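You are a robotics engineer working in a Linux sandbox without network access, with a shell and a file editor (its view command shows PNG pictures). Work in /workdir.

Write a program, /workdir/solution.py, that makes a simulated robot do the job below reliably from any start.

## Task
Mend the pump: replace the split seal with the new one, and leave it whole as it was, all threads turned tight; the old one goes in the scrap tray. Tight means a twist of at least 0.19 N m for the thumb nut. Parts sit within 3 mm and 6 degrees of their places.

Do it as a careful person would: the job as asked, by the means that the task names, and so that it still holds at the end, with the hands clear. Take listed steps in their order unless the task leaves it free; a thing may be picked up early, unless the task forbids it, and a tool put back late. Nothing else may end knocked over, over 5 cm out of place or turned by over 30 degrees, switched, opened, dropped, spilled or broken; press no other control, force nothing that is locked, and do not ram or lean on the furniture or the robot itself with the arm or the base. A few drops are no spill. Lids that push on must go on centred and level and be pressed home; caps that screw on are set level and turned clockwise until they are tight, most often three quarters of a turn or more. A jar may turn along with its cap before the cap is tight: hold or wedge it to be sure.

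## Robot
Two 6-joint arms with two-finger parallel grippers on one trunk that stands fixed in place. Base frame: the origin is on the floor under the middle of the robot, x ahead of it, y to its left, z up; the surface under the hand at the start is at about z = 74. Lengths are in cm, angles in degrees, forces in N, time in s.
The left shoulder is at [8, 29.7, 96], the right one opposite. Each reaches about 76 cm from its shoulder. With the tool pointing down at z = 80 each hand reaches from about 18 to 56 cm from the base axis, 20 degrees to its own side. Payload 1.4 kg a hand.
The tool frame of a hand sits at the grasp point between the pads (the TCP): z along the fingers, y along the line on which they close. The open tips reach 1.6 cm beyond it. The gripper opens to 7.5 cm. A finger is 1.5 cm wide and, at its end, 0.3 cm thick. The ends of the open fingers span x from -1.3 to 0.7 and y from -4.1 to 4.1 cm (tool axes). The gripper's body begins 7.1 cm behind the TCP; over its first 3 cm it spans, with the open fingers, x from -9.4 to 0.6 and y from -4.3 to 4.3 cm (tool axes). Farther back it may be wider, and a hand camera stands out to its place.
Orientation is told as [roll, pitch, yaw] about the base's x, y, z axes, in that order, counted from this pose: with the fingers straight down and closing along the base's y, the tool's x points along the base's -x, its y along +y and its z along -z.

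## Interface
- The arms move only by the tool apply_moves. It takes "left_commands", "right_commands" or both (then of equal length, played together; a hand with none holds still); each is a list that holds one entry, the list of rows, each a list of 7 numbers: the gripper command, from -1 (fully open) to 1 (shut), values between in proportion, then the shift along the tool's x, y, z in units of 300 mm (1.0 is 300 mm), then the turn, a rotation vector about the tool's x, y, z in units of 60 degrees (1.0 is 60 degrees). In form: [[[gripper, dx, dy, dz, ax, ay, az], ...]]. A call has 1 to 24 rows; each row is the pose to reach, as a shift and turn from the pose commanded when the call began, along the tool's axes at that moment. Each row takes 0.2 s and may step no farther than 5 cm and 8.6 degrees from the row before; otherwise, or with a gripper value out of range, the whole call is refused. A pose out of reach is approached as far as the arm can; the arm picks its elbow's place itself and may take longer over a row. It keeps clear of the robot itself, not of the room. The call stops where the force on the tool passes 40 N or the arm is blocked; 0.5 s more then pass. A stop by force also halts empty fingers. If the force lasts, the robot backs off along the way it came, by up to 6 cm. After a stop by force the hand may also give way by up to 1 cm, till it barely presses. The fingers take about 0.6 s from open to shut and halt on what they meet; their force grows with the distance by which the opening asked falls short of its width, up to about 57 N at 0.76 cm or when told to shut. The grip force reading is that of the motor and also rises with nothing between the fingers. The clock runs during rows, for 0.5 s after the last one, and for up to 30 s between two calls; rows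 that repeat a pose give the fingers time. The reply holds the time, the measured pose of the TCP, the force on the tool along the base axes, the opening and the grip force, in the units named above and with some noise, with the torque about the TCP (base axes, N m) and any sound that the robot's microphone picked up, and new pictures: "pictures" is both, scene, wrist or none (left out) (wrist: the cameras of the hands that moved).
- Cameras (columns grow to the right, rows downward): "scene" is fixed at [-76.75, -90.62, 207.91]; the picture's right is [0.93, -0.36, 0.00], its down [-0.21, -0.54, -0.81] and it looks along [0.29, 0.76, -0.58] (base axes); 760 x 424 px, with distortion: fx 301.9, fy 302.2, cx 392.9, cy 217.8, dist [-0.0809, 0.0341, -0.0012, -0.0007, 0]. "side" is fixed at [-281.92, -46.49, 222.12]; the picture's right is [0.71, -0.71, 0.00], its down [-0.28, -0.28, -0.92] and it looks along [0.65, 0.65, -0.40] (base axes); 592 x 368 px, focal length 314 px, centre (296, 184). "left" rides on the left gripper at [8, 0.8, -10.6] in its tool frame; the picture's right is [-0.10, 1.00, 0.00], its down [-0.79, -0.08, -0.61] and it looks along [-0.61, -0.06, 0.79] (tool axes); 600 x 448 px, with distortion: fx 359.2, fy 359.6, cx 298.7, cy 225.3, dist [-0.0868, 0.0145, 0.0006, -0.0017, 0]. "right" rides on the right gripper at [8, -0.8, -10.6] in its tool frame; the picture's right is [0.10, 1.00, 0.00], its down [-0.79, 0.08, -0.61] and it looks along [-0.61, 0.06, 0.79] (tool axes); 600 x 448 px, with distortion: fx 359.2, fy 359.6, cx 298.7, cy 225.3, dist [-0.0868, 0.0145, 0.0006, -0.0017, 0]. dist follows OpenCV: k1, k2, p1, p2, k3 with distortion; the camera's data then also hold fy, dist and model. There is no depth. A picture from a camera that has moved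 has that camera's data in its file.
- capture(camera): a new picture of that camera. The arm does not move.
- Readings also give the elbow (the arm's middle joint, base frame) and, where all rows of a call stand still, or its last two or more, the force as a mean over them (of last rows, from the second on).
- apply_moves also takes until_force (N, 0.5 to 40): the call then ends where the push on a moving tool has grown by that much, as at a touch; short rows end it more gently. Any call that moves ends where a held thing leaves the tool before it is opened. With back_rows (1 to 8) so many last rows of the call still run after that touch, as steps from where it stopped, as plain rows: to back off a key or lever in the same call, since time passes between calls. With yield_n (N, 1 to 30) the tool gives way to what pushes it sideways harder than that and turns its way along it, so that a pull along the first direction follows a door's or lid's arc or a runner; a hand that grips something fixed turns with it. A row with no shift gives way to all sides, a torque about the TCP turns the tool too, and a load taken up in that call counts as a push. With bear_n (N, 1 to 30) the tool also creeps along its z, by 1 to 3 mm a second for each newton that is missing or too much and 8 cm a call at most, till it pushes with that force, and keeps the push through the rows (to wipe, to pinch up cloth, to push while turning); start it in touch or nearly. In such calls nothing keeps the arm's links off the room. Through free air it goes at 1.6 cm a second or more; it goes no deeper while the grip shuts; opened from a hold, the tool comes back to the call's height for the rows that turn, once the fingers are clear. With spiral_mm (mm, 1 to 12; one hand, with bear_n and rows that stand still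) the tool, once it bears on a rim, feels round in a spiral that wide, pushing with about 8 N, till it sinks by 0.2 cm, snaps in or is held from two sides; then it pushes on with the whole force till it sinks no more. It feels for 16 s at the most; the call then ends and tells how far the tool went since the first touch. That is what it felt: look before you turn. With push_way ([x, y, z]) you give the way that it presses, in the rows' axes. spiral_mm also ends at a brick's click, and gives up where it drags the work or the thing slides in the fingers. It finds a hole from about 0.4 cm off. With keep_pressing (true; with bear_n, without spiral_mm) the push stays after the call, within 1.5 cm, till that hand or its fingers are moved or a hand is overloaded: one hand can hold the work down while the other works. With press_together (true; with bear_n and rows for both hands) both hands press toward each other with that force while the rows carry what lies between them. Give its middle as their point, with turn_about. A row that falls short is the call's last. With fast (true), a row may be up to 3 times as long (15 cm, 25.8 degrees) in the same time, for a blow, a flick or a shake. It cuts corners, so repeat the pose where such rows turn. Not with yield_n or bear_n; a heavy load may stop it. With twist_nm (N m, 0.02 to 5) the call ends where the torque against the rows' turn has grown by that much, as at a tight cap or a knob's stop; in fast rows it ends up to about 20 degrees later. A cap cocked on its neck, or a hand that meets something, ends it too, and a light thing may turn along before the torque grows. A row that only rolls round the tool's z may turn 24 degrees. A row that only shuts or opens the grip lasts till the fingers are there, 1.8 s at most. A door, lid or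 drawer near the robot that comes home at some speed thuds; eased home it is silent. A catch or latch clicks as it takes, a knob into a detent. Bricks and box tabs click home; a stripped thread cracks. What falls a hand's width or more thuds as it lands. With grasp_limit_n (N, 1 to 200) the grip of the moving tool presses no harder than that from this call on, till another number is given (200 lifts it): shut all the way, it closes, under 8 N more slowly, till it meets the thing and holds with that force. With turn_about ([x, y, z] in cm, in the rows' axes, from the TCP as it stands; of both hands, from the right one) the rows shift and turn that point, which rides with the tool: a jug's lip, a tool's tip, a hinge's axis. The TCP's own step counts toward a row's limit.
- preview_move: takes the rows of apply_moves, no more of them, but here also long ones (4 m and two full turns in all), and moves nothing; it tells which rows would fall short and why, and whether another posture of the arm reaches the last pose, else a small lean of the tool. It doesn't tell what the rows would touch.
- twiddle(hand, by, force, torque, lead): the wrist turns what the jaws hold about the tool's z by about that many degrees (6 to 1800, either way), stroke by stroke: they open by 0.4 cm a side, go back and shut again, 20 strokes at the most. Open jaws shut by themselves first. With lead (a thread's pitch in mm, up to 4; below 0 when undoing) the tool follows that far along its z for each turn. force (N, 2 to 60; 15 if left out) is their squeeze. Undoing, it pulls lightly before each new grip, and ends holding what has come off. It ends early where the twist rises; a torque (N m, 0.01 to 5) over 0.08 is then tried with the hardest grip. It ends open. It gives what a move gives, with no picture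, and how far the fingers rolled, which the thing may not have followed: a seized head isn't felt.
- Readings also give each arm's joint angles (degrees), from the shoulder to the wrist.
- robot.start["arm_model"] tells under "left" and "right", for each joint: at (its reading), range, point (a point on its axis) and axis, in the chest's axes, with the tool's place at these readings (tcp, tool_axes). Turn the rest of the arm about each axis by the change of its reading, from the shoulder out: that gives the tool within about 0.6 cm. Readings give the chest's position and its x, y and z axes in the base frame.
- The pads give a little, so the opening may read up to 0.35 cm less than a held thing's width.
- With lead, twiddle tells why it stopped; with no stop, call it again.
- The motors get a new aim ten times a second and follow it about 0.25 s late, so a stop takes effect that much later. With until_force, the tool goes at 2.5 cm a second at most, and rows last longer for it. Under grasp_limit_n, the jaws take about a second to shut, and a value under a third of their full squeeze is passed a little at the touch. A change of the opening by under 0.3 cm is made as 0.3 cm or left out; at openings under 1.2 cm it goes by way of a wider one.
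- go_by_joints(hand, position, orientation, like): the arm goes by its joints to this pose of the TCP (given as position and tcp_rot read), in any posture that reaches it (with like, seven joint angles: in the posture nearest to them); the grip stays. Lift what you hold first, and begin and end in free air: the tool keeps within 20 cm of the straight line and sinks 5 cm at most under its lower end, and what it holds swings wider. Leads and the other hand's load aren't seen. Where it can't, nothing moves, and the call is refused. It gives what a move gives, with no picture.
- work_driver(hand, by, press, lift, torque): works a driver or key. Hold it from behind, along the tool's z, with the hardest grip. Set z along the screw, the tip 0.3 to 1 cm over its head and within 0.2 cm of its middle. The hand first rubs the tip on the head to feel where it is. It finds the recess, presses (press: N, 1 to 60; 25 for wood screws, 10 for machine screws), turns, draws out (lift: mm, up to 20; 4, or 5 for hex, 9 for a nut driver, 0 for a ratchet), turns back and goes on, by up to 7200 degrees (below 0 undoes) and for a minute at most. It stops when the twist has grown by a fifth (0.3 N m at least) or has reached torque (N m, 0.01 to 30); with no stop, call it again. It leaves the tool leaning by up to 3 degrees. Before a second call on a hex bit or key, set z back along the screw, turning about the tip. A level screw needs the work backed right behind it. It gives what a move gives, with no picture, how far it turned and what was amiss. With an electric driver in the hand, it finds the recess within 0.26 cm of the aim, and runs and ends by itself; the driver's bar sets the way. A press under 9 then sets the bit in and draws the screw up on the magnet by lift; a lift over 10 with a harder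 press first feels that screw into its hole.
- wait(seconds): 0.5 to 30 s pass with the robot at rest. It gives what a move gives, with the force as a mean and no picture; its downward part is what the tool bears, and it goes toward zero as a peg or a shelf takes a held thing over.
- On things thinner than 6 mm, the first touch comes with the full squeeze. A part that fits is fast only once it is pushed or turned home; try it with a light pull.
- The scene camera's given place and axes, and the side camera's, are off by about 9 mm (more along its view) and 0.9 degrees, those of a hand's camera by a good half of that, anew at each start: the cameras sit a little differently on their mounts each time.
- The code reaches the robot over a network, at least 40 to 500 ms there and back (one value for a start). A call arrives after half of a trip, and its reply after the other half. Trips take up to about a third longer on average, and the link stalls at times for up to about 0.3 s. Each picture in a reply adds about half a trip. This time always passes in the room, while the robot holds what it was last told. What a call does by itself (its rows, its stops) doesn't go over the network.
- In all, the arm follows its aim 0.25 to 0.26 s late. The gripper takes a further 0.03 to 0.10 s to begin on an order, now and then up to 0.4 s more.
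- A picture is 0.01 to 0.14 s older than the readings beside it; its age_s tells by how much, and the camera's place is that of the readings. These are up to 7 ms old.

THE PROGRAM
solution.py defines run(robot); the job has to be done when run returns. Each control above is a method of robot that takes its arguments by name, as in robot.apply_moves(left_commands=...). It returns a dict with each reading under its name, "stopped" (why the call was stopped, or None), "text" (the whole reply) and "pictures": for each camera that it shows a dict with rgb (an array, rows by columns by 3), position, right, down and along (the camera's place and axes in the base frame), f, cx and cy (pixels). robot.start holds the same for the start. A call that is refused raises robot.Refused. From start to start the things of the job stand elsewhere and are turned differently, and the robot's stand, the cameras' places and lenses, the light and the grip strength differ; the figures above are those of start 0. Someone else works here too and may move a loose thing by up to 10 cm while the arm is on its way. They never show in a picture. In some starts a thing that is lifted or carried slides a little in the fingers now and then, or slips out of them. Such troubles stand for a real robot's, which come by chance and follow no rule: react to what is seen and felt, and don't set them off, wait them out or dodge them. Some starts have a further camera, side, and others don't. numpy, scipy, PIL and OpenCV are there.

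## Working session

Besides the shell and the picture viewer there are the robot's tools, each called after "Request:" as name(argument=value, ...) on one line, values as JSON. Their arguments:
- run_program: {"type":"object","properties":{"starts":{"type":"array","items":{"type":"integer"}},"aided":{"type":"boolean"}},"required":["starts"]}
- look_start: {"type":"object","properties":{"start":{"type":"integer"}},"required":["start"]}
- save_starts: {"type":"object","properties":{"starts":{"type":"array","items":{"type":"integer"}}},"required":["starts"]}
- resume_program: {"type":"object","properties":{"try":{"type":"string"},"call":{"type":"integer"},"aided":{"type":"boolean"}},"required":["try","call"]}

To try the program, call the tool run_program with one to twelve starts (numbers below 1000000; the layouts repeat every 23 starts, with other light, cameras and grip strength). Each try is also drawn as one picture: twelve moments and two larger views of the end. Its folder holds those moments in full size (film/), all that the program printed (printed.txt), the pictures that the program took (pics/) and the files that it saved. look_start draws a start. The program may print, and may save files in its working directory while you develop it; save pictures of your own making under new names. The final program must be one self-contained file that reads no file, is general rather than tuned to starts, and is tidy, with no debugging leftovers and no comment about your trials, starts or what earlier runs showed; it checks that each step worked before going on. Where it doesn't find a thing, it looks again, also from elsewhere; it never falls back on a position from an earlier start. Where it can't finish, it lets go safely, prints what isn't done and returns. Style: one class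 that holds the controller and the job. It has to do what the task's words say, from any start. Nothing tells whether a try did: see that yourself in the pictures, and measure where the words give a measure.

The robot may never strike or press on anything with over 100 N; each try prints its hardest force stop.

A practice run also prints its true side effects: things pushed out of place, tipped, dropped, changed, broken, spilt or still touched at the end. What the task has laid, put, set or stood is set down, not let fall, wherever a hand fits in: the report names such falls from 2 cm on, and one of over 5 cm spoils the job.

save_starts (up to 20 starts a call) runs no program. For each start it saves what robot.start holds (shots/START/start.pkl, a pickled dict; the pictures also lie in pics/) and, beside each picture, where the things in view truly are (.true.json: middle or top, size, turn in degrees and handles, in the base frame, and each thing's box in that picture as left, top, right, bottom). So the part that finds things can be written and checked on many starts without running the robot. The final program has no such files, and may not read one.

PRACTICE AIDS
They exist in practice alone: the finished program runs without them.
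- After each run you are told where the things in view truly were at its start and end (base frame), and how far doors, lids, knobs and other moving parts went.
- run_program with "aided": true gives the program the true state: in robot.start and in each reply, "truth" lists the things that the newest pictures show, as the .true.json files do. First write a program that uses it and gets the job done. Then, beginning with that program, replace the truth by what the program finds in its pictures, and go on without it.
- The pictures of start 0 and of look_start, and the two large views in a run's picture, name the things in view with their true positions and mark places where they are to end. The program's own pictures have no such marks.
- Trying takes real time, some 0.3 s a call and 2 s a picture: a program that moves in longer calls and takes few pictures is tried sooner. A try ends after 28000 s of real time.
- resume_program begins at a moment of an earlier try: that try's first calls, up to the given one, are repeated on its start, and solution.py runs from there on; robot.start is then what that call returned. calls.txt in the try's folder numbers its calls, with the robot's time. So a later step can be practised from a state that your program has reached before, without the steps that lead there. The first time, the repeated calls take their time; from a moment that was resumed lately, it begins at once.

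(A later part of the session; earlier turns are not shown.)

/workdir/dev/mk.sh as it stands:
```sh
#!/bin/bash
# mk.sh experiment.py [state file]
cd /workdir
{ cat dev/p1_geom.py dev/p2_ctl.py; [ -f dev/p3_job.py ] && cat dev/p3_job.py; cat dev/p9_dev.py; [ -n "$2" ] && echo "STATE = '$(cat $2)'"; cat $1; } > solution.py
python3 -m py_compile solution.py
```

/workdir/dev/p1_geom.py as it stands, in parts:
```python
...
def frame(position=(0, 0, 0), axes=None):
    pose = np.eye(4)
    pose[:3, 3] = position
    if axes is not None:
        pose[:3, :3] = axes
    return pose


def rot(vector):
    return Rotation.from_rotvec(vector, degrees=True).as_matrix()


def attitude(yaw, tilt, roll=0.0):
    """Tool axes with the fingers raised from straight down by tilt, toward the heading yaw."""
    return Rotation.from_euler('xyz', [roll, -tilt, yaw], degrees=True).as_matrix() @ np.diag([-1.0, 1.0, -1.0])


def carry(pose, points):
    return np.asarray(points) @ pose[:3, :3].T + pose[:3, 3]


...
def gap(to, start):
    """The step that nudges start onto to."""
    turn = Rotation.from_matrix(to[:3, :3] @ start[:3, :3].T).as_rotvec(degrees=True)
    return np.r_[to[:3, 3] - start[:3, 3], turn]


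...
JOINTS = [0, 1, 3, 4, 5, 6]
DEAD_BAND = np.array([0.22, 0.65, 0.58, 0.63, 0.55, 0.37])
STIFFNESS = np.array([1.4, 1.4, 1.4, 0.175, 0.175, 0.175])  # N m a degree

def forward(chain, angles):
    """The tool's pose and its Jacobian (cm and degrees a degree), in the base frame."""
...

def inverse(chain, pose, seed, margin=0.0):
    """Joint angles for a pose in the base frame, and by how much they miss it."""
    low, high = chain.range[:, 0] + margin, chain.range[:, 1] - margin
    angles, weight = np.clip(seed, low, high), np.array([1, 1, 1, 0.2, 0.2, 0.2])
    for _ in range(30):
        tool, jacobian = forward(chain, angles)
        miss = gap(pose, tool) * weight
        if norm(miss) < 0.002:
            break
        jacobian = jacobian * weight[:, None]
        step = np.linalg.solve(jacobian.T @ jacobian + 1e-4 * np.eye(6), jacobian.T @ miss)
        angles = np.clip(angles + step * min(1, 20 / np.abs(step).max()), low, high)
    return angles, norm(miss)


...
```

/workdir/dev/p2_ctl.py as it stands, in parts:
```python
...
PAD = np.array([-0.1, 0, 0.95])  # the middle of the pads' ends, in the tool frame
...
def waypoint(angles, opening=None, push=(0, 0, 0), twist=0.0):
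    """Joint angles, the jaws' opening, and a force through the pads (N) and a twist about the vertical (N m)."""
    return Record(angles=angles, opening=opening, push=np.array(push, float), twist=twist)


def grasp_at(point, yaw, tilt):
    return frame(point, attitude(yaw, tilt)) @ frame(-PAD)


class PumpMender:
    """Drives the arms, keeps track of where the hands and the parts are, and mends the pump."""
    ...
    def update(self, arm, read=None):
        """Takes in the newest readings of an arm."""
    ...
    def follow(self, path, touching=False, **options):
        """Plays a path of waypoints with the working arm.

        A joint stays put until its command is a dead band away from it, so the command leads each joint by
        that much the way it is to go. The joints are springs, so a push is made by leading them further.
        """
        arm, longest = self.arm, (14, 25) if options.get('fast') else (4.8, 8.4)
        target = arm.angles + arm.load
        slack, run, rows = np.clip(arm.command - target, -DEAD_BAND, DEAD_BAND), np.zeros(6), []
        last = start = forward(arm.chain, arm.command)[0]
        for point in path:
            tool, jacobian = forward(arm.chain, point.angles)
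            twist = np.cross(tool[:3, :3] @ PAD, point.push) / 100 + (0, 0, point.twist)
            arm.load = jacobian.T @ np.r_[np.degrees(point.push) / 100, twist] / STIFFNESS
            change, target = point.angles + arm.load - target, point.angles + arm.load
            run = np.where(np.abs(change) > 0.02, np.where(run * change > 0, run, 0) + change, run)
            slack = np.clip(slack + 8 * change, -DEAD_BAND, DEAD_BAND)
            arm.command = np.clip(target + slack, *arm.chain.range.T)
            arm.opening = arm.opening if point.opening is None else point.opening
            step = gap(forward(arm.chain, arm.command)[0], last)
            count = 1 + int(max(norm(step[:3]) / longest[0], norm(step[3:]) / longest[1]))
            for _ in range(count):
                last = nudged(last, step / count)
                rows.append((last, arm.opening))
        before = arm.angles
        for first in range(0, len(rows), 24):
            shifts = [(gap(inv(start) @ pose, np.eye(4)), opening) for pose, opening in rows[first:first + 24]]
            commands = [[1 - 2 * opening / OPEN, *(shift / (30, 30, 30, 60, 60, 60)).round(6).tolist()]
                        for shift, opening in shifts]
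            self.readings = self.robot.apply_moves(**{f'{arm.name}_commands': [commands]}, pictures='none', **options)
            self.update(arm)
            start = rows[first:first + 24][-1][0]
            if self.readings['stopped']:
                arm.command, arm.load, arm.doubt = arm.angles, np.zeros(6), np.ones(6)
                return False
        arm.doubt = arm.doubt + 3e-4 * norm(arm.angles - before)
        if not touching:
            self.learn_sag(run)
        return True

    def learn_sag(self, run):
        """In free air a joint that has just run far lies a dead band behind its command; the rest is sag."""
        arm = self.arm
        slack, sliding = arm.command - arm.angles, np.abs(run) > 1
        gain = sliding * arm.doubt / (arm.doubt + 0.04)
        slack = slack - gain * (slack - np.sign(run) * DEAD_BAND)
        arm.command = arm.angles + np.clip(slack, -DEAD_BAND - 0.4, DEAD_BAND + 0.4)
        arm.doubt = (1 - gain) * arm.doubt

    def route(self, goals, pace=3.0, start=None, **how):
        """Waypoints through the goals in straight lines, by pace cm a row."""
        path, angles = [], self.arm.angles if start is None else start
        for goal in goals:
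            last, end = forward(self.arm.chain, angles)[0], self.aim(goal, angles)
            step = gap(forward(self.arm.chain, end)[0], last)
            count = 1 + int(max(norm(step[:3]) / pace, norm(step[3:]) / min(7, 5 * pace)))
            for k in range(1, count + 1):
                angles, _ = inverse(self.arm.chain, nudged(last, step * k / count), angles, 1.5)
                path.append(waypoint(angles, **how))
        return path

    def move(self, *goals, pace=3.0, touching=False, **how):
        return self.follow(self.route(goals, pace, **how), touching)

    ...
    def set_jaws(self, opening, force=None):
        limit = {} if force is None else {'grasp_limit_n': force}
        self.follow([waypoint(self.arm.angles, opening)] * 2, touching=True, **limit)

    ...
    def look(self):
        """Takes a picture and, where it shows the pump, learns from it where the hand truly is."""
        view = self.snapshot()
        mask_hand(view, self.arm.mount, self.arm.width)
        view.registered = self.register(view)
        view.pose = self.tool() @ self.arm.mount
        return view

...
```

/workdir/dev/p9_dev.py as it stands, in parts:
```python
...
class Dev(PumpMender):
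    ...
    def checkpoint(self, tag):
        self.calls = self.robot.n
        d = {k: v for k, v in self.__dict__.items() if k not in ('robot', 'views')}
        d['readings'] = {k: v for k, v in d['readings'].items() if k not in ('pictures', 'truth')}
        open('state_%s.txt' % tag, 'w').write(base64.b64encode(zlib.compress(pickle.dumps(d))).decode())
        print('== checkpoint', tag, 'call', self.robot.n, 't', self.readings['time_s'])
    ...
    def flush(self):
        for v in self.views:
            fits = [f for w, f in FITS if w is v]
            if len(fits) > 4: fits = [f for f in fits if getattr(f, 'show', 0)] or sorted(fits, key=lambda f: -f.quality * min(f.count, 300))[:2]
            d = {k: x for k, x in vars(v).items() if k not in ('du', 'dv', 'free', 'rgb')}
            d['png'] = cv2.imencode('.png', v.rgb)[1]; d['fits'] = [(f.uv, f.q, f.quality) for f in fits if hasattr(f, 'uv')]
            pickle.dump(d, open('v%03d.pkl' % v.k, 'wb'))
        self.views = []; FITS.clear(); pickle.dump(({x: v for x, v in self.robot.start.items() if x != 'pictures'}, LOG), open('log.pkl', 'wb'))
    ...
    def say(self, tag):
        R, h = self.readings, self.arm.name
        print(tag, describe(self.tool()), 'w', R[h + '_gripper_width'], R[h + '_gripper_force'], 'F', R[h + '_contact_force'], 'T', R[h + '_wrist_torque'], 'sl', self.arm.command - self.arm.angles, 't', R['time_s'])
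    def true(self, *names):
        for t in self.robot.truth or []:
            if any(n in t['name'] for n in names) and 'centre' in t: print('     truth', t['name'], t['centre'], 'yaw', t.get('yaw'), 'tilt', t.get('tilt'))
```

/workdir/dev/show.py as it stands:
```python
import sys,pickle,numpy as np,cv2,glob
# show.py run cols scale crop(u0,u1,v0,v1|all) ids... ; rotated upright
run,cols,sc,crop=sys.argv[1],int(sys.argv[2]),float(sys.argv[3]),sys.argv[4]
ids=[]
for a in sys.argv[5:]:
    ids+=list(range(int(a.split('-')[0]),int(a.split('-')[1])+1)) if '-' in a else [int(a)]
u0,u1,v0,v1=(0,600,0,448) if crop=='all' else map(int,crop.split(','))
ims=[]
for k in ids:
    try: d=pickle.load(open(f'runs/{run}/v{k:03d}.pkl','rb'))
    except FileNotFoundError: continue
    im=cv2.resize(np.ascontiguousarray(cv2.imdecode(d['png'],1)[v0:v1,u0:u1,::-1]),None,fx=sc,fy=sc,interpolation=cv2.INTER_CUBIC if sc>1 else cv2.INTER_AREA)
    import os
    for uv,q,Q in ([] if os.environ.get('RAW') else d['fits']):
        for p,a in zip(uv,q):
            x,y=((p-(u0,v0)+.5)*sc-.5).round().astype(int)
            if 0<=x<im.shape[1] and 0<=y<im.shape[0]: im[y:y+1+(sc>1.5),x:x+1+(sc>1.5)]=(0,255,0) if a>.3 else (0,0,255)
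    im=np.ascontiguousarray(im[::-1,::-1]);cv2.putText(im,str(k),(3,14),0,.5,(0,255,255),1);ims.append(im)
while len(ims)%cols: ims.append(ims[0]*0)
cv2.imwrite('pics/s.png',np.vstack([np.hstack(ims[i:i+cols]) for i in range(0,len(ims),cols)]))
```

Request:
run_program(starts=[0,1,3,7])

```text
start 0: the program ran to its end; ended at 82 s after 77 calls; force stops 0; side effects: none; picture: runs/011_start0/film.png
truly, at the start (base frame, cm): new seal middle [52.9, 2.8, 75.3], turned 132.0 degrees; pump cylinder middle [49.0, 16.0, 82.2], turned -90.0 degrees; pump piston middle [49.0, 16.0, 85.0], turned -90.0 degrees; stroke spacer middle [49.0, 16.0, 82.2], turned -90.0 degrees; guide bush middle [49.0, 16.0, 86.0], turned -90.0 degrees; pump yoke middle [49.0, 16.0, 86.9], turned -90.0 degrees; thumb nut middle [49.0, 20.5, 88.2], turned -90.0 degrees; split seal middle [49.0, 16.0, 78.5], turned -90.0 degrees; scrap tray top [58.0, -10.5, 75.2], turned -90.0 degrees; orange cloth middle [44.4, -32.3, 76.5], its own corners [[53.0, -29.8, 74.5], [51.2, -36.8, 74.5], [47.8, -36.5, 75.0], [38.3, -24.0, 74.5]], 26% lying open; cloth tray middle [46.0, -32.5, 75.2], turned -90.0 degrees; scrap tray middle [58.0, -10.5, 76.2], turned -90.0 degrees; valve block middle [49.0, 16.0, 81.8], turned -90.0 degrees; service board middle [49.0, 16.0, 74.4], turned -90.0 degrees
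truly, at the end (base frame, cm): new seal middle [52.9, 2.8, 75.3], turned 132.0 degrees; pump cylinder middle [49.0, 16.0, 82.2], turned -90.0 degrees; pump piston middle [49.0, 16.0, 85.0], turned -90.0 degrees; stroke spacer middle [49.0, 16.0, 82.2], turned -90.0 degrees; guide bush middle [49.0, 16.0, 86.0], turned -90.0 degrees; pump yoke middle [49.0, 16.0, 86.9], turned -90.0 degrees; thumb nut middle [49.0, 20.5, 88.2], turned -90.0 degrees; split seal middle [49.0, 16.0, 78.5], turned -90.0 degrees; scrap tray top [58.0, -10.5, 75.2], turned -90.0 degrees; orange cloth middle [44.4, -32.3, 76.5], its own corners [[53.0, -29.8, 74.5], [51.2, -36.8, 74.5], [47.8, -36.5, 75.0], [38.3, -24.0, 74.5]], 26% lying open; cloth tray middle [46.0, -32.5, 75.2], turned -90.0 degrees; valve block middle [49.0, 16.0, 81.8], turned -90.0 degrees; service board middle [49.0, 16.0, 74.4], turned -90.0 degrees; scrap tray middle [58.0, -10.5, 76.2], turned -90.0 degrees
truly, parts that move: pink mailer front wall turns from 90 (shut) to 0 (open) degrees: 0 at the start, 0 to 0 on the way, 0 at the end
[42. 31. 21.] miss [-0.08  0.04 -0.1 ] [-0.14  0.02 -0.28]
[44. 17. 20.] miss [ 0.07 -0.05  0.2 ] [-0.05  0.06  0.05]
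[42.  4. 20.] miss [-0.04  0.15  0.25] [ 0.02 -0.1   0.05]
[34. 33. 21.] miss [-0.14 -0.12  0.03] [-0.02 -0.04 -0.02]
[40. 26. 21.] miss [-0.13  0.03 -0.08] [-0.07  0.11 -0.01]
[34.  8. 20.] miss [ 0.07  0.09 -0.06] [-0.01 -0.05 -0.03]
[39. 12. 22.] miss [-0.01 -0.23  0.18] [-0.07  0.03  0.01]
[37. 21. 20.] miss [ 0.04 -0.12  0.06] [0.06 0.1  0.03]
[42. 28. 21.] miss [-0.18  0.01 -0.29] [-0.15  0.01 -0.31]
[43. 20. 21.] miss [ 0.06 -0.12 -0.05] [-0.12 -0.04 -0.15]
[33. 20. 22.] miss [-0.23  0.11 -0.38] [-0.01  0.11 -0.12]

start 1: the program ran to its end; ended at 86 s after 77 calls; force stops 0; side effects: none; picture: runs/011_start1/film.png
truly, at the start (base frame, cm): new seal middle [44.6, -1.6, 75.3], turned 174.0 degrees; pump cylinder middle [39.0, 11.0, 82.2], turned -90.0 degrees; pump piston middle [39.0, 11.0, 85.0], turned -90.0 degrees; stroke spacer middle [39.0, 11.0, 82.2], turned -90.0 degrees; guide bush middle [39.0, 11.0, 86.0], turned -90.0 degrees; pump yoke middle [39.0, 11.0, 86.9], turned -90.0 degrees; thumb nut middle [39.0, 15.5, 88.2], turned -90.0 degrees; thumb nut middle [39.0, 6.5, 88.2], turned -90.0 degrees; split seal middle [39.0, 11.0, 78.5], turned -90.0 degrees; scrap tray top [48.0, -15.5, 75.2], turned -90.0 degrees; orange cloth middle [34.4, -37.3, 76.5], its own corners [[43.0, -34.8, 74.5], [41.2, -41.8, 74.5], [37.8, -41.5, 75.0], [28.3, -29.0, 74.5]], 26% lying open; cloth tray middle [36.0, -37.5, 75.2], turned -90.0 degrees; scrap tray middle [48.0, -15.5, 76.2], turned -90.0 degrees; valve block middle [39.0, 11.0, 81.8], turned -90.0 degrees; service board middle [39.0, 11.0, 74.4], turned -90.0 degrees; mailer leaflet middle [50.8, -36.1, 53.3], turned 0.0 degrees
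truly, at the end (base frame, cm): new seal middle [44.6, -1.6, 75.3], turned 174.0 degrees; pump cylinder middle [39.0, 11.0, 82.2], turned -90.0 degrees; pump piston middle [39.0, 11.0, 85.0], turned -90.0 degrees; stroke spacer middle [39.0, 11.0, 82.2], turned -90.0 degrees; guide bush middle [39.0, 11.0, 86.0], turned -90.0 degrees; pump yoke middle [39.0, 11.0, 86.9], turned -90.0 degrees; thumb nut middle [39.0, 15.5, 88.2], turned -90.0 degrees; thumb nut middle [39.0, 6.5, 88.2], turned -90.0 degrees; split seal middle [39.0, 11.0, 78.5], turned -90.0 degrees; scrap tray top [48.0, -15.5, 75.2], turned -90.0 degrees; orange cloth middle [34.4, -37.3, 76.5], its own corners [[43.0, -34.8, 74.5], [41.2, -41.8, 74.5], [37.8, -41.5, 75.0], [28.3, -29.0, 74.5]], 26% lying open; cloth tray middle [36.0, -37.5, 75.2], turned -90.0 degrees; scrap tray middle [48.0, -15.5, 76.2], turned -90.0 degrees; valve block middle [39.0, 11.0, 81.8], turned -90.0 degrees; service board middle [39.0, 11.0, 74.4], turned -90.0 degrees; pump leaflet middle [65.0, 10.0, 87.3], turned -90.0 degrees
[47. 13. 23.] miss [ 0.21 -0.06  0.36] [ 0.06 -0.02  0.13]
[35. 13. 23.] miss [-0.05 -0.1   0.23] [-0.05  0.09 -0.05]
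[47. 18. 20.] miss [-0.01  0.01  0.05] [ 0.04 -0.09  0.09]
[44. 24. 21.] miss [-0.02 -0.07  0.03] [-0.   -0.08  0.01]
[42.  2. 20.] miss [-0.07  0.01  0.15] [ 0.07 -0.16  0.19]
[49.  9. 22.] miss [ 0.06 -0.1   0.31] [ 0.05 -0.19  0.36]
[42. 31. 23.] miss [ 0.05 -0.07  0.05] [ 0.11  0.02 -0.04]
[31.  8. 23.] miss [ 0.07 -0.01  0.1 ] [-0.08  0.17 -0.03]
[34. 24. 19.] miss [-0.1  -0.08 -0.06] [-0.07  0.1  -0.06]
[34. 14. 21.] miss [-0.08  0.   -0.23] [-0.19 -0.07 -0.22]
[42. 26. 22.] miss [0.08 0.04 0.14] [ 0.09 -0.02 -0.14]

start 3: the program ran to its end; ended at 89 s after 77 calls; force stops 0; side effects: none; picture: runs/011_start3/film.png
truly, at the start (base frame, cm): new seal middle [52.9, -3.1, 75.3], turned -5.0 degrees; pump cylinder middle [44.0, 1.0, 82.2], turned -90.0 degrees; pump piston middle [44.0, 1.0, 85.0], turned -90.0 degrees; stroke spacer middle [44.0, 1.0, 82.2], turned -90.0 degrees; guide bush middle [44.0, 1.0, 86.0], turned -90.0 degrees; pump yoke middle [44.0, 1.0, 86.9], turned -90.0 degrees; thumb nut middle [44.0, 5.5, 88.2], turned -90.0 degrees; thumb nut middle [44.0, -3.5, 88.2], turned -90.0 degrees; split seal middle [44.0, 1.0, 78.5], turned -90.0 degrees; scrap tray top [53.0, -25.5, 75.2], turned -90.0 degrees; valve block middle [44.0, 1.0, 81.8], turned -90.0 degrees; service board middle [44.0, 1.0, 74.4], turned -90.0 degrees; scrap tray middle [53.0, -25.5, 76.2], turned -90.0 degrees
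truly, at the end (base frame, cm): new seal middle [52.9, -3.1, 75.3], turned -5.0 degrees; pump cylinder middle [44.0, 1.0, 82.2], turned -90.0 degrees; pump piston middle [44.0, 1.0, 85.0], turned -90.0 degrees; stroke spacer middle [44.0, 1.0, 82.2], turned -90.0 degrees; guide bush middle [44.0, 1.0, 86.0], turned -90.0 degrees; pump yoke middle [44.0, 1.0, 86.9], turned -90.0 degrees; thumb nut middle [44.0, 5.5, 88.2], turned -90.0 degrees; thumb nut middle [44.0, -3.5, 88.2], turned -90.0 degrees; split seal middle [44.0, 1.0, 78.5], turned -90.0 degrees; scrap tray top [53.0, -25.5, 75.2], turned -90.0 degrees; valve block middle [44.0, 1.0, 81.8], turned -90.0 degrees; service board middle [44.0, 1.0, 74.4], turned -90.0 degrees; pump leaflet middle [71.1, -2.3, 87.3], turned -91.0 degrees; scrap tray middle [53.0, -25.5, 76.2], turned -90.0 degrees
truly, parts that move: pink mailer front wall turns from 90 (shut) to 0 (open) degrees: 0 at the start, 0 to 0 on the way, 0 at the end; pink mailer left front ear turns from 90 (shut) to 0 (open) degrees: -0 at the start, -0 to -0 on the way, -0 at the end
[39. 12. 20.] miss [ 0.08 -0.08  0.18] [-0.08  0.1  -0.04]
[42. 20. 22.] miss [-0.07 -0.11 -0.3 ] [-0.03  0.01 -0.08]
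[37.  6. 22.] miss [-0.14  0.15 -0.2 ] [ 0.04  0.01 -0.06]
[37. 17. 20.] miss [-0.05  0.03 -0.09] [-0.05  0.03 -0.13]
[32. 34. 22.] miss [-0.02  0.1  -0.25] [-0.1  -0.05 -0.25]
[36. 26. 19.] miss [0.18 0.07 0.06] [-0.04  0.04 -0.09]
[36. 18. 22.] miss [ 0.06 -0.06  0.04] [ 0.02  0.08 -0.03]
[37.  9. 22.] miss [ 0.06  0.03 -0.03] [-0.03  0.05  0.11]
[42. 12. 21.] miss [ 0.21 -0.11  0.12] [ 0.16 -0.02  0.2 ]
[44.  7. 22.] miss [-0.19  0.18  0.04] [ 0.06 -0.09  0.26]
[42. 10. 22.] miss [0.05 0.18 0.22] [-0.09 -0.08  0.12]

start 7: the program ran to its end; ended at 99 s after 77 calls; force stops 0; side effects: none; picture: runs/011_start7/film.png
truly, at the start (base frame, cm): new seal middle [46.4, -9.7, 75.3], turned -166.0 degrees; pump cylinder middle [49.0, 6.0, 82.2], turned -90.0 degrees; pump piston middle [49.0, 6.0, 85.0], turned -90.0 degrees; stroke spacer middle [49.0, 6.0, 82.2], turned -90.0 degrees; guide bush middle [49.0, 6.0, 86.0], turned -90.0 degrees; pump yoke middle [49.0, 6.0, 86.9], turned -90.0 degrees; thumb nut middle [49.0, 10.5, 88.2], turned -90.0 degrees; thumb nut middle [49.0, 1.5, 88.2], turned -90.0 degrees; split seal middle [49.0, 6.0, 78.5], turned -90.0 degrees; scrap tray top [58.0, -20.5, 75.2], turned -90.0 degrees; valve block middle [49.0, 6.0, 81.8], turned -90.0 degrees; service board middle [49.0, 6.0, 74.4], turned -90.0 degrees; scrap tray middle [58.0, -20.5, 76.2], turned -90.0 degrees
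truly, at the end (base frame, cm): new seal middle [46.4, -9.7, 75.3], turned -166.0 degrees; pump cylinder middle [49.0, 6.0, 82.2], turned -90.0 degrees; pump piston middle [49.0, 6.0, 85.0], turned -90.0 degrees; stroke spacer middle [49.0, 6.0, 82.2], turned -90.0 degrees; guide bush middle [49.0, 6.0, 86.0], turned -90.0 degrees; pump yoke middle [49.0, 6.0, 86.9], turned -90.0 degrees; thumb nut middle [49.0, 10.5, 88.2], turned -90.0 degrees; thumb nut middle [49.0, 1.5, 88.2], turned -90.0 degrees; split seal middle [49.0, 6.0, 78.5], turned -90.0 degrees; scrap tray top [58.0, -20.5, 75.2], turned -90.0 degrees; valve block middle [49.0, 6.0, 81.8], turned -90.0 degrees; service board middle [49.0, 6.0, 74.4], turned -90.0 degrees; pump leaflet middle [76.0, 1.6, 87.3], turned -91.0 degrees; scrap tray middle [58.0, -20.5, 76.2], turned -90.0 degrees
 as the arm can: row 2 (row 2: the arm would meet the other arm; short by 0.5 cm and 1.0 degrees)
   [call 12] left hand out of reach, approached as far as the arm can: row 1 (row 1: the arm would meet the other arm; short by 3.2 cm and 6.0 degrees)
   [call 14] left hand out of reach, approached as far as the arm can: row 1 (row 1: the arm would meet the other arm; short by 1.2 cm and 3.0 degrees)
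[43.  5. 23.] miss [-0.44  0.46 -0.46] [ 0.16 -0.29  0.38]
[44. 35. 21.] miss [0.04 0.01 0.19] [ 0.09 -0.05  0.22]
[44.  7. 22.] miss [-0.08  0.   -0.12] [-0.08  0.05 -0.11]
[50. 23. 22.] miss [-0.34  0.   -0.19] [-0.03 -0.01 -0.11]
[35. 27. 22.] miss [ 0.08 -0.04 -0.03] [ 0.07 -0.02 -0.08]
   [call 43] left hand out of reach, approached as far as the arm can: row 7 (row 7: the arm would meet the other arm; short by 1.8 cm and 4.0 degrees)
   [call 44] left hand out of reach, approached as far as the arm can: row 1 (row 1: the arm would meet the other arm; short by 0.7 cm and 3.0 degrees)
   [call 45] left hand out of reach, approached as far as the arm can: row 1 (row 1: the arm would meet the other arm; short by 2.6 cm and 2.0 degrees)
   [call 46] left hand out of reach, approached as far as the arm can: row 1 (row 1: the arm would meet the other arm; short by 1.0 cm and 2.0 degrees)
   [call 47] left hand out of reach, approached as far as the arm can: row 1 (row 1: the arm would meet the other arm; short by 2.1 cm and 2.0 degrees)
[38.  5. 20.] miss [0.08 0.08 0.27] [ 0.1  -0.26  0.24]
[32. 15. 20.] miss [ 0.07 -0.01  0.1 ] [ 0.12 -0.01 -0.04]
   [call 57] left hand out of reach, approached as far as the arm can: row 3 (row 3: the arm would meet the other arm; short by 1.0 cm and 0.0 degrees)
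   [call 58] left hand out of reach, approached as far as the arm can: row 1 (row 1: the arm would meet the other arm; short by 0.9 cm and 4.0 degrees)
   [call 59] left hand out of reach, approached as far as the arm can: row 1 (row 1: the arm would meet the other arm; short by 1.2 cm and 3.0 degrees)
   [call 60] left hand out of reach, approached as far as the arm can: row 2 (row 2: the arm would meet the other arm; short by 1.2 cm and 1.0 degrees)
   [call 61] left hand out of reach, approached as far as the arm can: row 1 (row 1: the arm would meet the other arm; short by 2.6 cm and 3.0 degrees)
[34.  3. 23.] miss [0.41 0.27 0.38] [ 0.41 -0.08  0.35]
[31. 28. 20.] miss [-0.17  0.13 -0.09] [ 0.02  0.02 -0.04]
[48. 31. 21.] miss [0.19 0.04 0.25] [ 0.04 -0.06  0.04]
```

```bash
cd /workdir; ls -d runs/*|tail -4
```

```text
runs/011_start0
runs/011_start1
runs/011_start3
runs/011_start7
```

```bash
cd /workdir; cat > dev/an5.py <<'E'
import sys,pickle; sys.path.insert(0,'dev')
exec(open('dev/p1_geom.py').read()); exec(open('dev/p2_ctl.py').read())
np.set_printoptions(precision=2,suppress=True,linewidth=200)
def load(run,h='left'):
    start,LOG=pickle.load(open(f'runs/{run}/log.pkl','rb'))
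    class R: pass
    R.start=dict(start); R.start['pictures']=pickle.load(open('shots/0/start.pkl','rb'))['pictures']
    P=PumpMender(R); arm=P.arms[h]; cmd=frame(arm.read[:3,3],attitude(0,0)); qc=arm.angles; out=[]; run_=np.zeros(6)
    for k,kw,r in LOG:
        if k!='apply_moves' or h+'_commands' not in kw: continue
        c0=cmd
        for row in kw[h+'_commands'][0]:
            cmd=c0@frame(np.array(row[1:4])*30,rot(np.array(row[4:])*60)); q,_=inverse(arm.chain,cmd,qc); ch=q-qc; qc=q
            run_=np.where(np.abs(ch)>0.02,np.where(run_*ch>0,run_,0)+ch,run_)
        b=arm.angles; P.readings=r; P.update(arm); T,J=forward(arm.chain,arm.angles)
        Jw=J[:3]+np.radians(np.cross(J[3:].T,T[:3,:3]@(-4,0,-14))).T
        out.append(dict(s=qc-arm.angles,run=run_.copy(),dq=arm.angles-b,lever=np.degrees(Jw[2]),q=arm.angles,n=len(kw[h+'_commands'][0]),v=ch))
    return {k:np.array([o[k] for o in out]) for k in out[0]}
if __name__=='__main__':
  D=[load(r) for r in sys.argv[1:]]
  for j in range(6):
    print('joint',j)
    for d in D:
        m=(abs(d['run'][:,j])>2.2)&(d['dq'][:,j]*d['run'][:,j]>0); sg=np.sign(d['run'][m,j]); L=d['lever'][m,j]; L0=L.mean()
        A=np.c_[sg,np.ones(m.sum()),sg*(abs(L)-abs(L).mean())/10,(L-L0)/10,d['v'][m,j]]
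        if j==0: A=A[:,[0,1,4]]
        x=np.linalg.lstsq(A,d['s'][m,j],rcond=None)[0]; x0=np.linalg.lstsq(A[:,:2],d['s'][m,j],rcond=None)[0]
        print('  n',m.sum(),'lever %.1f sd %.1f'%(L0,L.std()),x,'res %.2f'%(A@x-d['s'][m,j]).std(),'plain %.2f'%(A[:,:2]@x0-d['s'][m,j]).std())
E
python3 dev/an5.py 011_start0 011_start1 011_start3
```

```text
joint 0
  n 51 lever 0.0 sd 0.0 [ 0.14 -0.12  0.03] res 0.15 plain 0.15
  n 46 lever 0.0 sd 0.0 [ 0.16  0.18 -0.  ] res 0.19 plain 0.19
  n 53 lever 0.0 sd 0.0 [ 0.3   0.18 -0.03] res 0.17 plain 0.19
joint 1
  n 66 lever -30.5 sd 5.1 [0.65 0.45 0.29 0.   0.03] res 0.19 plain 0.25
  n 65 lever -32.1 sd 5.9 [ 0.6   0.05  0.17 -0.06  0.03] res 0.23 plain 0.27
  n 64 lever -31.7 sd 5.7 [ 0.63  0.23  0.26 -0.27  0.01] res 0.22 plain 0.29
joint 2
  n 59 lever -28.8 sd 1.3 [ 0.37 -0.61  0.1  -0.06  0.06] res 0.21 plain 0.24
  n 52 lever -29.2 sd 1.5 [ 0.6  -0.4  -0.05 -0.52  0.  ] res 0.28 plain 0.29
  n 51 lever -28.6 sd 0.9 [ 0.55 -0.82 -0.03  0.66  0.03] res 0.24 plain 0.26
joint 3
  n 54 lever -3.6 sd 1.5 [ 0.62  0.8   0.11 -0.29  0.02] res 0.22 plain 0.23
  n 58 lever -4.1 sd 1.8 [ 0.56  0.34  0.11  0.14 -0.  ] res 0.23 plain 0.23
  n 60 lever -3.5 sd 0.9 [ 0.52  0.82 -0.07 -0.63  0.01] res 0.24 plain 0.25
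joint 4
  n 56 lever 0.1 sd 0.4 [ 0.6  -0.    3.94 -4.17 -0.03] res 0.25 plain 0.29
  n 48 lever 0.2 sd 0.4 [ 0.6   0.84  1.52 -1.74  0.  ] res 0.17 plain 0.18
  n 60 lever 0.2 sd 0.6 [ 0.47  0.8   0.91 -1.58 -0.01] res 0.19 plain 0.22
joint 5
  n 57 lever -0.0 sd 0.0 [   0.34   -0.09 -314.76  195.01    0.01] res 0.15 plain 0.16
  n 58 lever -0.0 sd 0.0 [   0.44    0.03  477.59 -480.78    0.01] res 0.21 plain 0.23
  n 56 lever 0.0 sd 0.0 [   0.46    0.14   92.08 -199.65   -0.01] res 0.20 plain 0.21
```

```bash
cd /workdir; python3 - <<'E'
s=open('dev/p1_geom.py').read()
s=s.replace("DEAD_BAND = np.array([0.22, 0.65, 0.58, 0.63, 0.55, 0.37])\n","")
s=s.replace('''def inverse(chain''','''def dead_band(chain, angles):
    """How far each joint's command has to lead before it moves; the shoulder's grows with the arm's reach."""
    tool, _ = forward(chain, angles)
    reach = norm((carry(tool, (-4, 0, -14)) - chain.points[0])[:2])
    return np.array([0.22, max(0.35, 0.027 * reach - 0.25), 0.58, 0.6, 0.55, 0.4])


def inverse(chain''')
open('dev/p1_geom.py','w').write(s)
s=open('dev/p2_ctl.py').read()
s=s.replace("""        slack, run, rows = np.clip(arm.command - target, -DEAD_BAND, DEAD_BAND), np.zeros(6), []
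""","""        band = dead_band(arm.chain, arm.angles)
        lead, run, rows = np.clip((arm.command - target) / band, -1, 1), np.zeros(6), []
""")
s=s.replace("""            slack = np.clip(slack + 8 * change, -DEAD_BAND, DEAD_BAND)
            arm.command = np.clip(target + slack, *arm.chain.range.T)
""","""            lead = np.clip(lead + 14 * change, -1, 1)
            arm.command = np.clip(target + lead * dead_band(arm.chain, point.angles), *arm.chain.range.T)
""")
s=s.replace("""        slack, sliding = arm.command - arm.angles, np.abs(run) > 1
""","""        band, slack, sliding = dead_band(arm.chain, arm.angles), arm.command - arm.angles, np.abs(run) > 1
""").replace("np.sign(run) * DEAD_BAND","np.sign(run) * band").replace("-DEAD_BAND - 0.4, DEAD_BAND + 0.4","-band - 0.5, band + 0.5")
s=s.replace("""            count = 1 + int(max(norm(step[:3]) / pace, norm(step[3:]) / min(7, 5 * pace)))
""","""            count = 1 + int(max(norm(step[:3]) / pace, norm(step[3:]) / min(7, 5 * pace)))
""")
s=s.replace("""        return self.follow(self.route(goals, pace, **how), touching)""","""        path = self.route(goals, pace, **how)
        return self.follow(path + path[-1:], touching)""")
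s=s.replace("            if self.readings['stopped']:\n","            if self.readings['stopped'] or 'out of reach' in self.readings['text']:\n")
open('dev/p2_ctl.py','w').write(s)
s=open('dev/p9_dev.py').read()
s=s.replace("""        for t in self.robot.truth or []:
            if any(n in t['name'] for n in names) and 'centre' in t: print('     truth', t['name'], t['centre'], 'yaw', t.get('yaw'), 'tilt', t.get('tilt'))""",
"""        print('     truth', '; '.join('%s %s y%d t%d' % (t['name'].split()[-1], np.subtract(t['centre'], self.origin()), t.get('yaw', 0), t.get('tilt', 0)) for t in self.robot.truth or [] if any(n in t['name'] for n in names) and 'centre' in t))
    def origin(self):
        for t in self.robot.truth or []:
            if t['name'] == 'valve block': self.org = np.array([*t['centre'][:2], 74.8])
        return getattr(self, 'org', np.zeros(3))""")
open('dev/p9_dev.py','w').write(s)
E
cat > dev/e10.py <<'E'
def run(robot):
    d = Dev(robot); d.VERBOSE = False; P = d.parts
    ALL = ('piston', 'spacer', 'bush', 'yoke', 'cylinder', 'split')
    try:
        R = np.array([0, 0, 13.9])
        d.move(grasp_at(R + (-2, 0, 4), 0, 20), opening=3.0); d.look()
        g = grasp_at(R, 0, 20); d.move(g, pace=1.5); d.look(); print('miss', gap(g, d.tool()))
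        d.set_jaws(0, 30); d.say('shut'); d.look(); d.true(*ALL)
        d.checkpoint('rod')
        for n in ('piston', 'bush', 'yoke'): P[n].seated = False
        for h in (1.5, 3, 5, 7.5):
            g = grasp_at(R + (0, 0, h), 0, 20); d.move(g, pace=0.7, touching=True); d.look(); d.say('up %.1f' % h); d.true(*ALL)
        d.checkpoint('stack')
        d.move(grasp_at((-7, 0, 21.5), 0, 20), grasp_at((-7, 14, 21), 0, 20), grasp_at((2, 25, 12), 0, 20)); d.look(); d.true(*ALL)
        d.move(grasp_at((2, 25, 8.5), 0, 20), pace=0.8, touching=True); d.look(); d.say('down'); d.true(*ALL)
        d.set_jaws(3); d.move(grasp_at((2, 25, 13), 0, 20), pace=1.5); d.look(); d.true(*ALL)
        C = np.array([0, 0, 9.3])
        d.move(grasp_at((0, 12, 18), -45, 20), grasp_at((0, 0, 17), -90, 20), opening=6.2); d.look()
        d.move(grasp_at(C + (0, 0, 3), -90, 20), pace=1.5); d.look()
        g = grasp_at(C, -90, 20); d.move(g, pace=1.5); d.look(); print('miss', gap(g, d.tool()))
        d.set_jaws(0, 20); d.say('shut'); d.look(); d.true(*ALL)
        d.checkpoint('cyl')
        P['cylinder'].seated = False
        for h in (1, 2.5, 4):
            g = grasp_at(C + (0, 0, h), -90, 20); d.move(g, pace=0.7, touching=True); d.look(); d.say('up %.1f' % h); d.true('cyl', 'split')
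        d.checkpoint('cylup')
    finally:
        d.flush()
E
dev/mk.sh dev/e10.py runs/010_start0/state_parked.txt
```

```text
(no output)
```

Request:
resume_program(try="010_start0", call=77, aided=true)

```text
start 0: the program ran to its end; ended at 226 s after 35 calls; force stops 0; side effects: none; picture: runs/012_start0/film.png
truly, at the start (base frame, cm): new seal middle [52.9, 2.8, 75.3], turned 132.0 degrees; pump cylinder middle [49.0, 16.0, 82.2], turned -90.0 degrees; pump piston middle [49.0, 16.0, 85.0], turned -90.0 degrees; stroke spacer middle [49.0, 16.0, 82.2], turned -90.0 degrees; guide bush middle [49.0, 16.0, 86.0], turned -90.0 degrees; pump yoke middle [49.0, 16.0, 86.9], turned -90.0 degrees; thumb nut middle [49.0, 20.5, 88.2], turned -90.0 degrees; split seal middle [49.0, 16.0, 78.5], turned -90.0 degrees; scrap tray top [58.0, -10.5, 75.2], turned -90.0 degrees; orange cloth middle [44.4, -32.3, 76.5], its own corners [[53.0, -29.8, 74.5], [51.2, -36.8, 74.5], [47.8, -36.5, 75.0], [38.3, -24.0, 74.5]], 26% lying open; cloth tray middle [46.0, -32.5, 75.2], turned -90.0 degrees; scrap tray middle [58.0, -10.5, 76.2], turned -90.0 degrees; valve block middle [49.0, 16.0, 81.8], turned -90.0 degrees; service board middle [49.0, 16.0, 74.4], turned -90.0 degrees
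truly, at the end (base frame, cm): new seal middle [52.9, 2.8, 75.3], turned 132.0 degrees; pump cylinder middle [50.4, 40.8, 78.0], turned -89.0 degrees; pump yoke middle [50.4, 40.7, 82.7], turned -88.0 degrees; split seal middle [49.0, 16.0, 78.5], turned -90.0 degrees; scrap tray top [58.0, -10.5, 75.2], turned -90.0 degrees; valve block middle [49.0, 16.0, 81.8], turned -90.0 degrees; orange cloth middle [44.4, -32.3, 76.5], its own corners [[53.0, -29.8, 74.5], [51.2, -36.8, 74.5], [47.8, -36.5, 75.0], [38.3, -24.0, 74.5]], 26% lying open; service board middle [49.0, 16.0, 74.4], turned -90.0 degrees; cloth tray middle [46.0, -32.5, 75.2], turned -90.0 degrees; pump leaflet middle [76.4, 16.3, 87.3], turned -90.0 degrees; scrap tray middle [58.0, -10.5, 76.2], turned -90.0 degrees; pink mailer front wall middle [45.0, 23.7, 50.1], turned to 0.0 degrees (shut 90.0, open 0.0)
truly, parts that move: pink mailer front wall turns from 90 (shut) to 0 (open) degrees: 0 at the start, 0 to 0 on the way, 0 at the end
0 t0; yoke [ 0.   0.  12.4] y-90 t0; seal [0.  0.  3.7] y-90 t0
up 5.0 [-0.67  0.05 19.09] yaw -0.2 tilt 18.8 roll 0.1 w 1.12 26.1 F [-1.0, 0.3, -5.2] T [0.0, -0.09, -0.02] sl [-0.09 -1.56 -0.92  0.3  -0.32 -0.38] t 203.2
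     truth cylinder [-0.3  0.1  9.7] y-90 t1; piston [-0.3  0.1 14.3] y-90 t1; bush [-0.3  0.  13.5] y-90 t1; yoke [-0.2  0.  14.4] y-90 t1; seal [0.  0.  3.7] y-90 t0
up 7.5 [-1.05  0.18 21.47] yaw -0.3 tilt 18.0 roll 0.5 w 1.12 26.3 F [-0.6, 0.7, -6.9] T [-0.06, -0.04, -0.01] sl [ 0.1  -1.44 -1.19 -0.34  0.57 -0.29] t 205.2
     truth cylinder [-0.8  0.2 12.1] y-90 t1; piston [-0.7  0.2 16.7] y-90 t2; bush [-0.7  0.2 15.9] y-90 t2; yoke [-0.6  0.2 16.8] y-90 t2; seal [0.  0.  3.7] y-90 t0
== checkpoint stack call 91 t 205.2
     truth cylinder [ 1.3 24.4  3.2] y-89 t0; piston [ 1.4 24.5  7.7] y-90 t2; bush [ 1.4 24.5  7. ] y-90 t0; yoke [ 1.4 24.4  7.9] y-89 t0
down [ 1.06 24.72  9.91] yaw 0.4 tilt 19.1 roll -0.8 w 1.12 26.3 F [-1.0, -0.5, 3.4] T [-0.01, 0.17, 0.02] sl [-0.24  1.74  0.85 -2.77  0.81 -0.64] t 210.7
     truth cylinder [ 1.4 24.4  3.2] y-89 t0; piston [ 1.4 24.5  5.3] y-90 t1; spacer [ 1.5 24.4  2.5] y-90 t1; bush [ 1.4 24.5  7. ] y-89 t0; yoke [ 1.4 24.5  7.9] y-89 t0
     truth cylinder [ 1.4 24.8  3.2] y-89 t0; piston [ 1.4 24.7  5.3] y-89 t0; spacer [ 1.5 24.8  2.5] y-89 t0; bush [ 1.4 24.7  7. ] y-89 t0; yoke [ 1.4 24.7  7.9] y-88 t0
miss [ 0.19  0.01 -0.1   0.04 -0.45 -0.02]
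shut [-0.19  0.5   9.8 ] yaw -89.9 tilt 20.1 roll -0.5 w 5.04 0.2 F [-2.5, -0.2, 0.7] T [0.05, -0.03, 0.05] sl [ 0.16  0.66 -0.02  0.17 -0.41  0.3 ] t 221.4
     truth cylinder [ 1.4 24.8  3.2] y-89 t0; piston [ 1.4 24.7  5.3] y-89 t0; yoke [ 1.4 24.7  7.9] y-88 t0; seal [0.  0.  3.7] y-90 t0
== checkpoint cyl call 106 t 221.4
up 1.0 [ 0.02  0.44 11.34] yaw -89.4 tilt 19.9 roll 0.0 w 2.94 0.0 F [-4.7, 0.3, -1.0] T [0.02, -0.06, 0.02] sl [-0.11 -0.63 -0.69  0.59 -0.12  0.14] t 222.8
     truth cylinder [ 1.4 24.8  3.2] y-89 t0; seal [0.  0.  3.7] y-90 t0
up 2.5 [-0.03  0.35 13.14] yaw -90.3 tilt 20.2 roll 0.5 w 0.0 4.8 F [-3.7, 0.6, -1.2] T [0.03, -0.05, 0.01] sl [-0.25 -0.23 -0.61  0.36 -0.47 -0.3 ] t 224.4
     truth cylinder [ 1.4 24.8  3.2] y-89 t0; seal [0.  0.  3.7] y-90 t0
up 4.0 [-0.05  0.38 14.04] yaw -89.8 tilt 20.2 roll -0.0 w 0.0 5.0 F [-3.4, -0.2, -0.7] T [-0.03, -0.03, -0.02] sl [-0.17  1.02 -1.03  1.04  0.02  0.32] t 225.8
     truth cylinder [ 1.4 24.8  3.2] y-89 t0; seal [0.  0.  3.7] y-90 t0
== checkpoint cylup call 112 t 225.8
```

```bash
cd /workdir; d=$(ls -d runs/*|tail -1); echo $d; cut -c1-250 $d/printed.txt | head -18; RAW=1 python3 dev/show.py $(basename $d) 4 0.6 all 29-50
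```

```text
runs/012_start0
miss [ 0.09 -0.03 -0.24  0.18  0.18 -0.07]
shut [-0.52  0.03 14.89] yaw 0.1 tilt 20.3 roll -0.1 w 1.15 7.1 F [-4.0, 0.9, 0.6] T [-0.01, 0.01, 0.03] sl [-0.15  0.95  0.16 -0.27  0.36 -0.37] t 198.6
     truth cylinder [0.  0.  7.4] y-90 t0; piston [ 0.   0.  10.2] y-90 t0; spacer [0.  0.  7.4] y-90 t0; bush [ 0.   0.  11.2] y-90 t0; yoke [ 0.   0.  12.1] y-91 t0; seal [0.  0.  3.7] y-90 t0
== checkpoint rod call 83 t 198.6
up 1.5 [-0.55  0.04 16.  ] yaw -0.2 tilt 19.8 roll -0.0 w 1.12 26.2 F [-2.5, 0.6, -5.1] T [-0.02, -0.14, 0.07] sl [ 0.06 -0.92 -1.06  0.79 -0.24 -0.26] t 200.0
     truth cylinder [-0.1  0.   7.4] y-90 t0; piston [-0.1  0.  11.2] y-90 t0; spacer [-0.1  0.   8.4] y-90 t0; bush [-0.1  0.  11.2] y-90 t0; yoke [-0.1  0.  12.1] y-90 t0; seal [0.  0.  3.7] y-90 t0
up 3.0 [-0.56  0.   17.11] yaw 0.0 tilt 19.6 roll 0.0 w 1.12 25.6 F [1.4, 0.0, -4.9] T [0.01, -0.1, -0.01] sl [ 0.05 -1.3  -1.29  1.12 -0.26  0.22] t 201.5
     truth cylinder [-0.1  0.   7.7] y-90 t0; piston [-0.1  0.  12.3] y-90 t1; bush [-0.1  0.  11.5] y-90 t0; yoke [ 0.   0.  12.4] y-90 t0; seal [0.  0.  3.7] y-90 t0
up 5.0 [-0.67  0.05 19.09] yaw -0.2 tilt 18.8 roll 0.1 w 1.12 26.1 F [-1.0, 0.3, -5.2] T [0.0, -0.09, -0.02] sl [-0.09 -1.56 -0.92  0.3  -0.32 -0.38] t 203.2
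     truth cylinder [-0.3  0.1  9.7] y-90 t1; piston [-0.3  0.1 14.3] y-90 t1; bush [-0.3  0.  13.5] y-90 t1; yoke [-0.2  0.  14.4] y-90 t1; seal [0.  0.  3.7] y-90 t0
up 7.5 [-1.05  0.18 21.47] yaw -0.3 tilt 18.0 roll 0.5 w 1.12 26.3 F [-0.6, 0.7, -6.9] T [-0.06, -0.04, -0.01] sl [ 0.1  -1.44 -1.19 -0.34  0.57 -0.29] t 205.2
     truth cylinder [-0.8  0.2 12.1] y-90 t1; piston [-0.7  0.2 16.7] y-90 t2; bush [-0.7  0.2 15.9] y-90 t2; yoke [-0.6  0.2 16.8] y-90 t2; seal [0.  0.  3.7] y-90 t0
== checkpoint stack call 91 t 205.2
     truth cylinder [ 1.3 24.4  3.2] y-89 t0; piston [ 1.4 24.5  7.7] y-90 t2; bush [ 1.4 24.5  7. ] y-90 t0; yoke [ 1.4 24.4  7.9] y-89 t0
down [ 1.06 24.72  9.91] yaw 0.4 tilt 19.1 roll -0.8 w 1.12 26.3 F [-1.0, -0.5, 3.4] T [-0.01, 0.17, 0.02] sl [-0.24  1.74  0.85 -2.77  0.81 -0.64] t 210.7
     truth cylinder [ 1.4 24.4  3.2] y-89 t0; piston [ 1.4 24.5  5.3] y-90 t1; spacer [ 1.5 24.4  2.5] y-90 t1; bush [ 1.4 24.5  7. ] y-89 t0; yoke [ 1.4 24.5  7.9] y-89 t0
     truth cylinder [ 1.4 24.8  3.2] y-89 t0; piston [ 1.4 24.7  5.3] y-89 t0; spacer [ 1.5 24.8  2.5] y-89 t0; bush [ 1.4 24.7  7. ] y-89 t0; yoke [ 1.4 24.7  7.9] y-88 t0
miss [ 0.19  0.01 -0.1   0.04 -0.45 -0.02]
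```

```bash
cd /workdir; ls runs/012_start0/*.pkl | head -3; RAW=1 python3 dev/show.py 012_start0 3 0.7 all 31 33 35 36 38 39 40 41 42 | tail -1; ls runs/012_start0/v*.pkl | tail -1
```

```text
runs/012_start0/log.pkl
runs/012_start0/v031.pkl
runs/012_start0/v032.pkl
runs/012_start0/v047.pkl
```

View /workdir/pics/s.png

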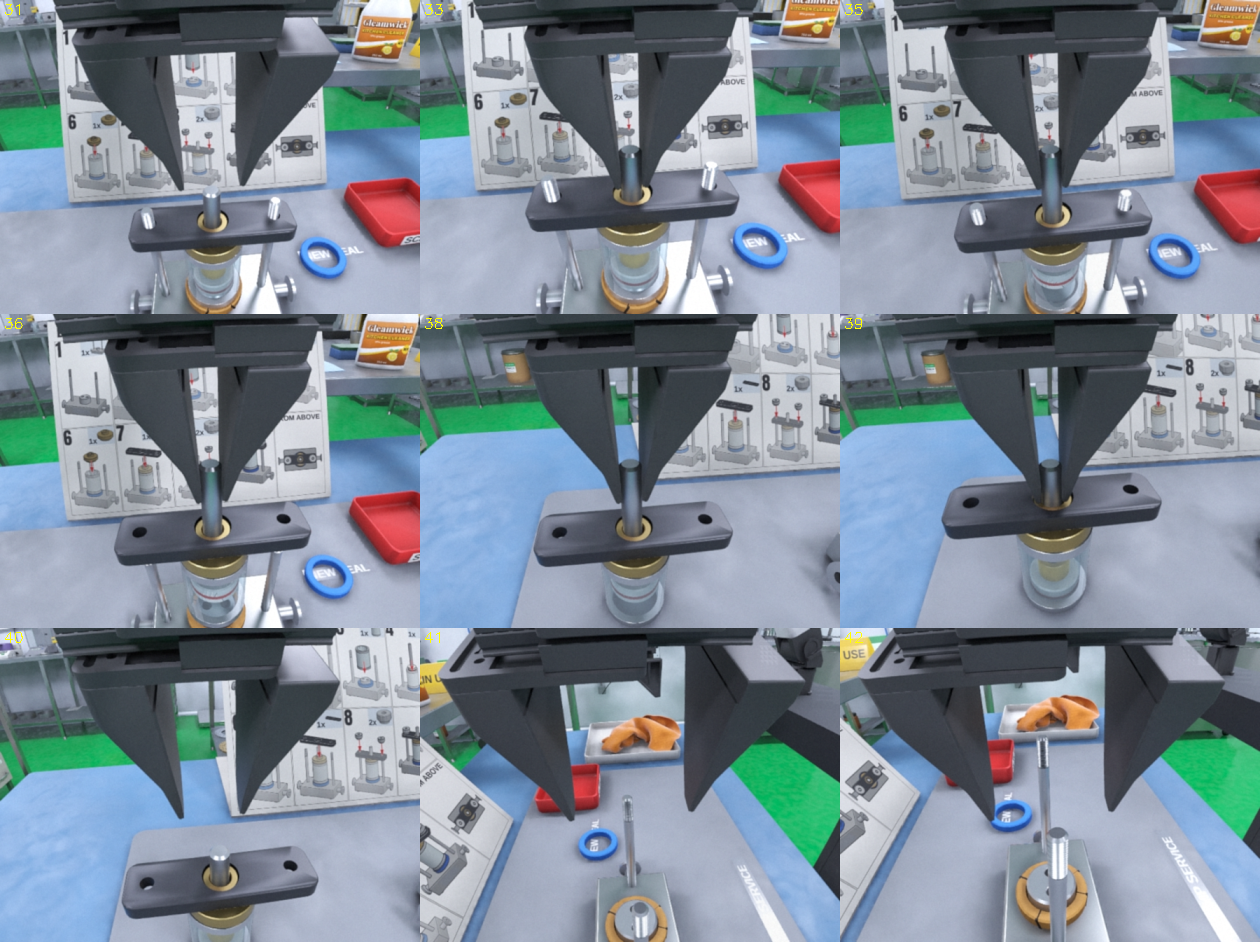

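```bash
cd /workdir; cat > dev/e11.py <<'E'
def run(robot):
    d = Dev(robot); d.VERBOSE = True; P = d.parts; arm = d.arm
    try:
        T = 38; S = np.array([0, 0, 4.1])
        d.move(grasp_at((-3, 0, 18), -80, 20), grasp_at((-7, 0, 16), 0, 30), grasp_at((-7, 0, 10), 0, T), opening=6); d.look()
        d.move(grasp_at((-3.5, 0, 6.5), 0, T), pace=2); d.look()
        g = grasp_at(S + (0, 0, 1.6), 0, T); d.move(g, pace=1); d.look(); print('miss', gap(g, d.tool())); d.say('above')
        d.checkpoint('above')
        g = grasp_at(S, 0, T); d.move(g, pace=0.7, touching=True); d.look(); print('miss', gap(g, d.tool())); d.say('at')
        for f in (4, 10, 30):
            d.set_jaws(3.5, f); d.follow([waypoint(arm.angles)] * 3, touching=True); d.say('shut %d' % f); d.look()
        d.checkpoint('gripped')
        P['old seal'].seated = False; q = arm.angles; p0 = carry(d.tool(), PAD)
        for f in range(3, 31, 3):
            d.follow([waypoint(q, push=(0, 0, f))] * 2, touching=True); d.say('pull %d' % f)
            if carry(d.tool(), PAD)[2] - p0[2] > 1.2: break
        d.look(); d.true('split')
        d.move(grasp_at((0, 0, 7.5), 0, T), grasp_at((-6, 0, 8), 0, T), pace=1.5); d.look(); d.true('split'); d.say('out')
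        d.checkpoint('out')
    finally:
        d.flush()
E
dev/mk.sh dev/e11.py runs/012_start0/state_cylup.txt
```

```text
(no output)
```

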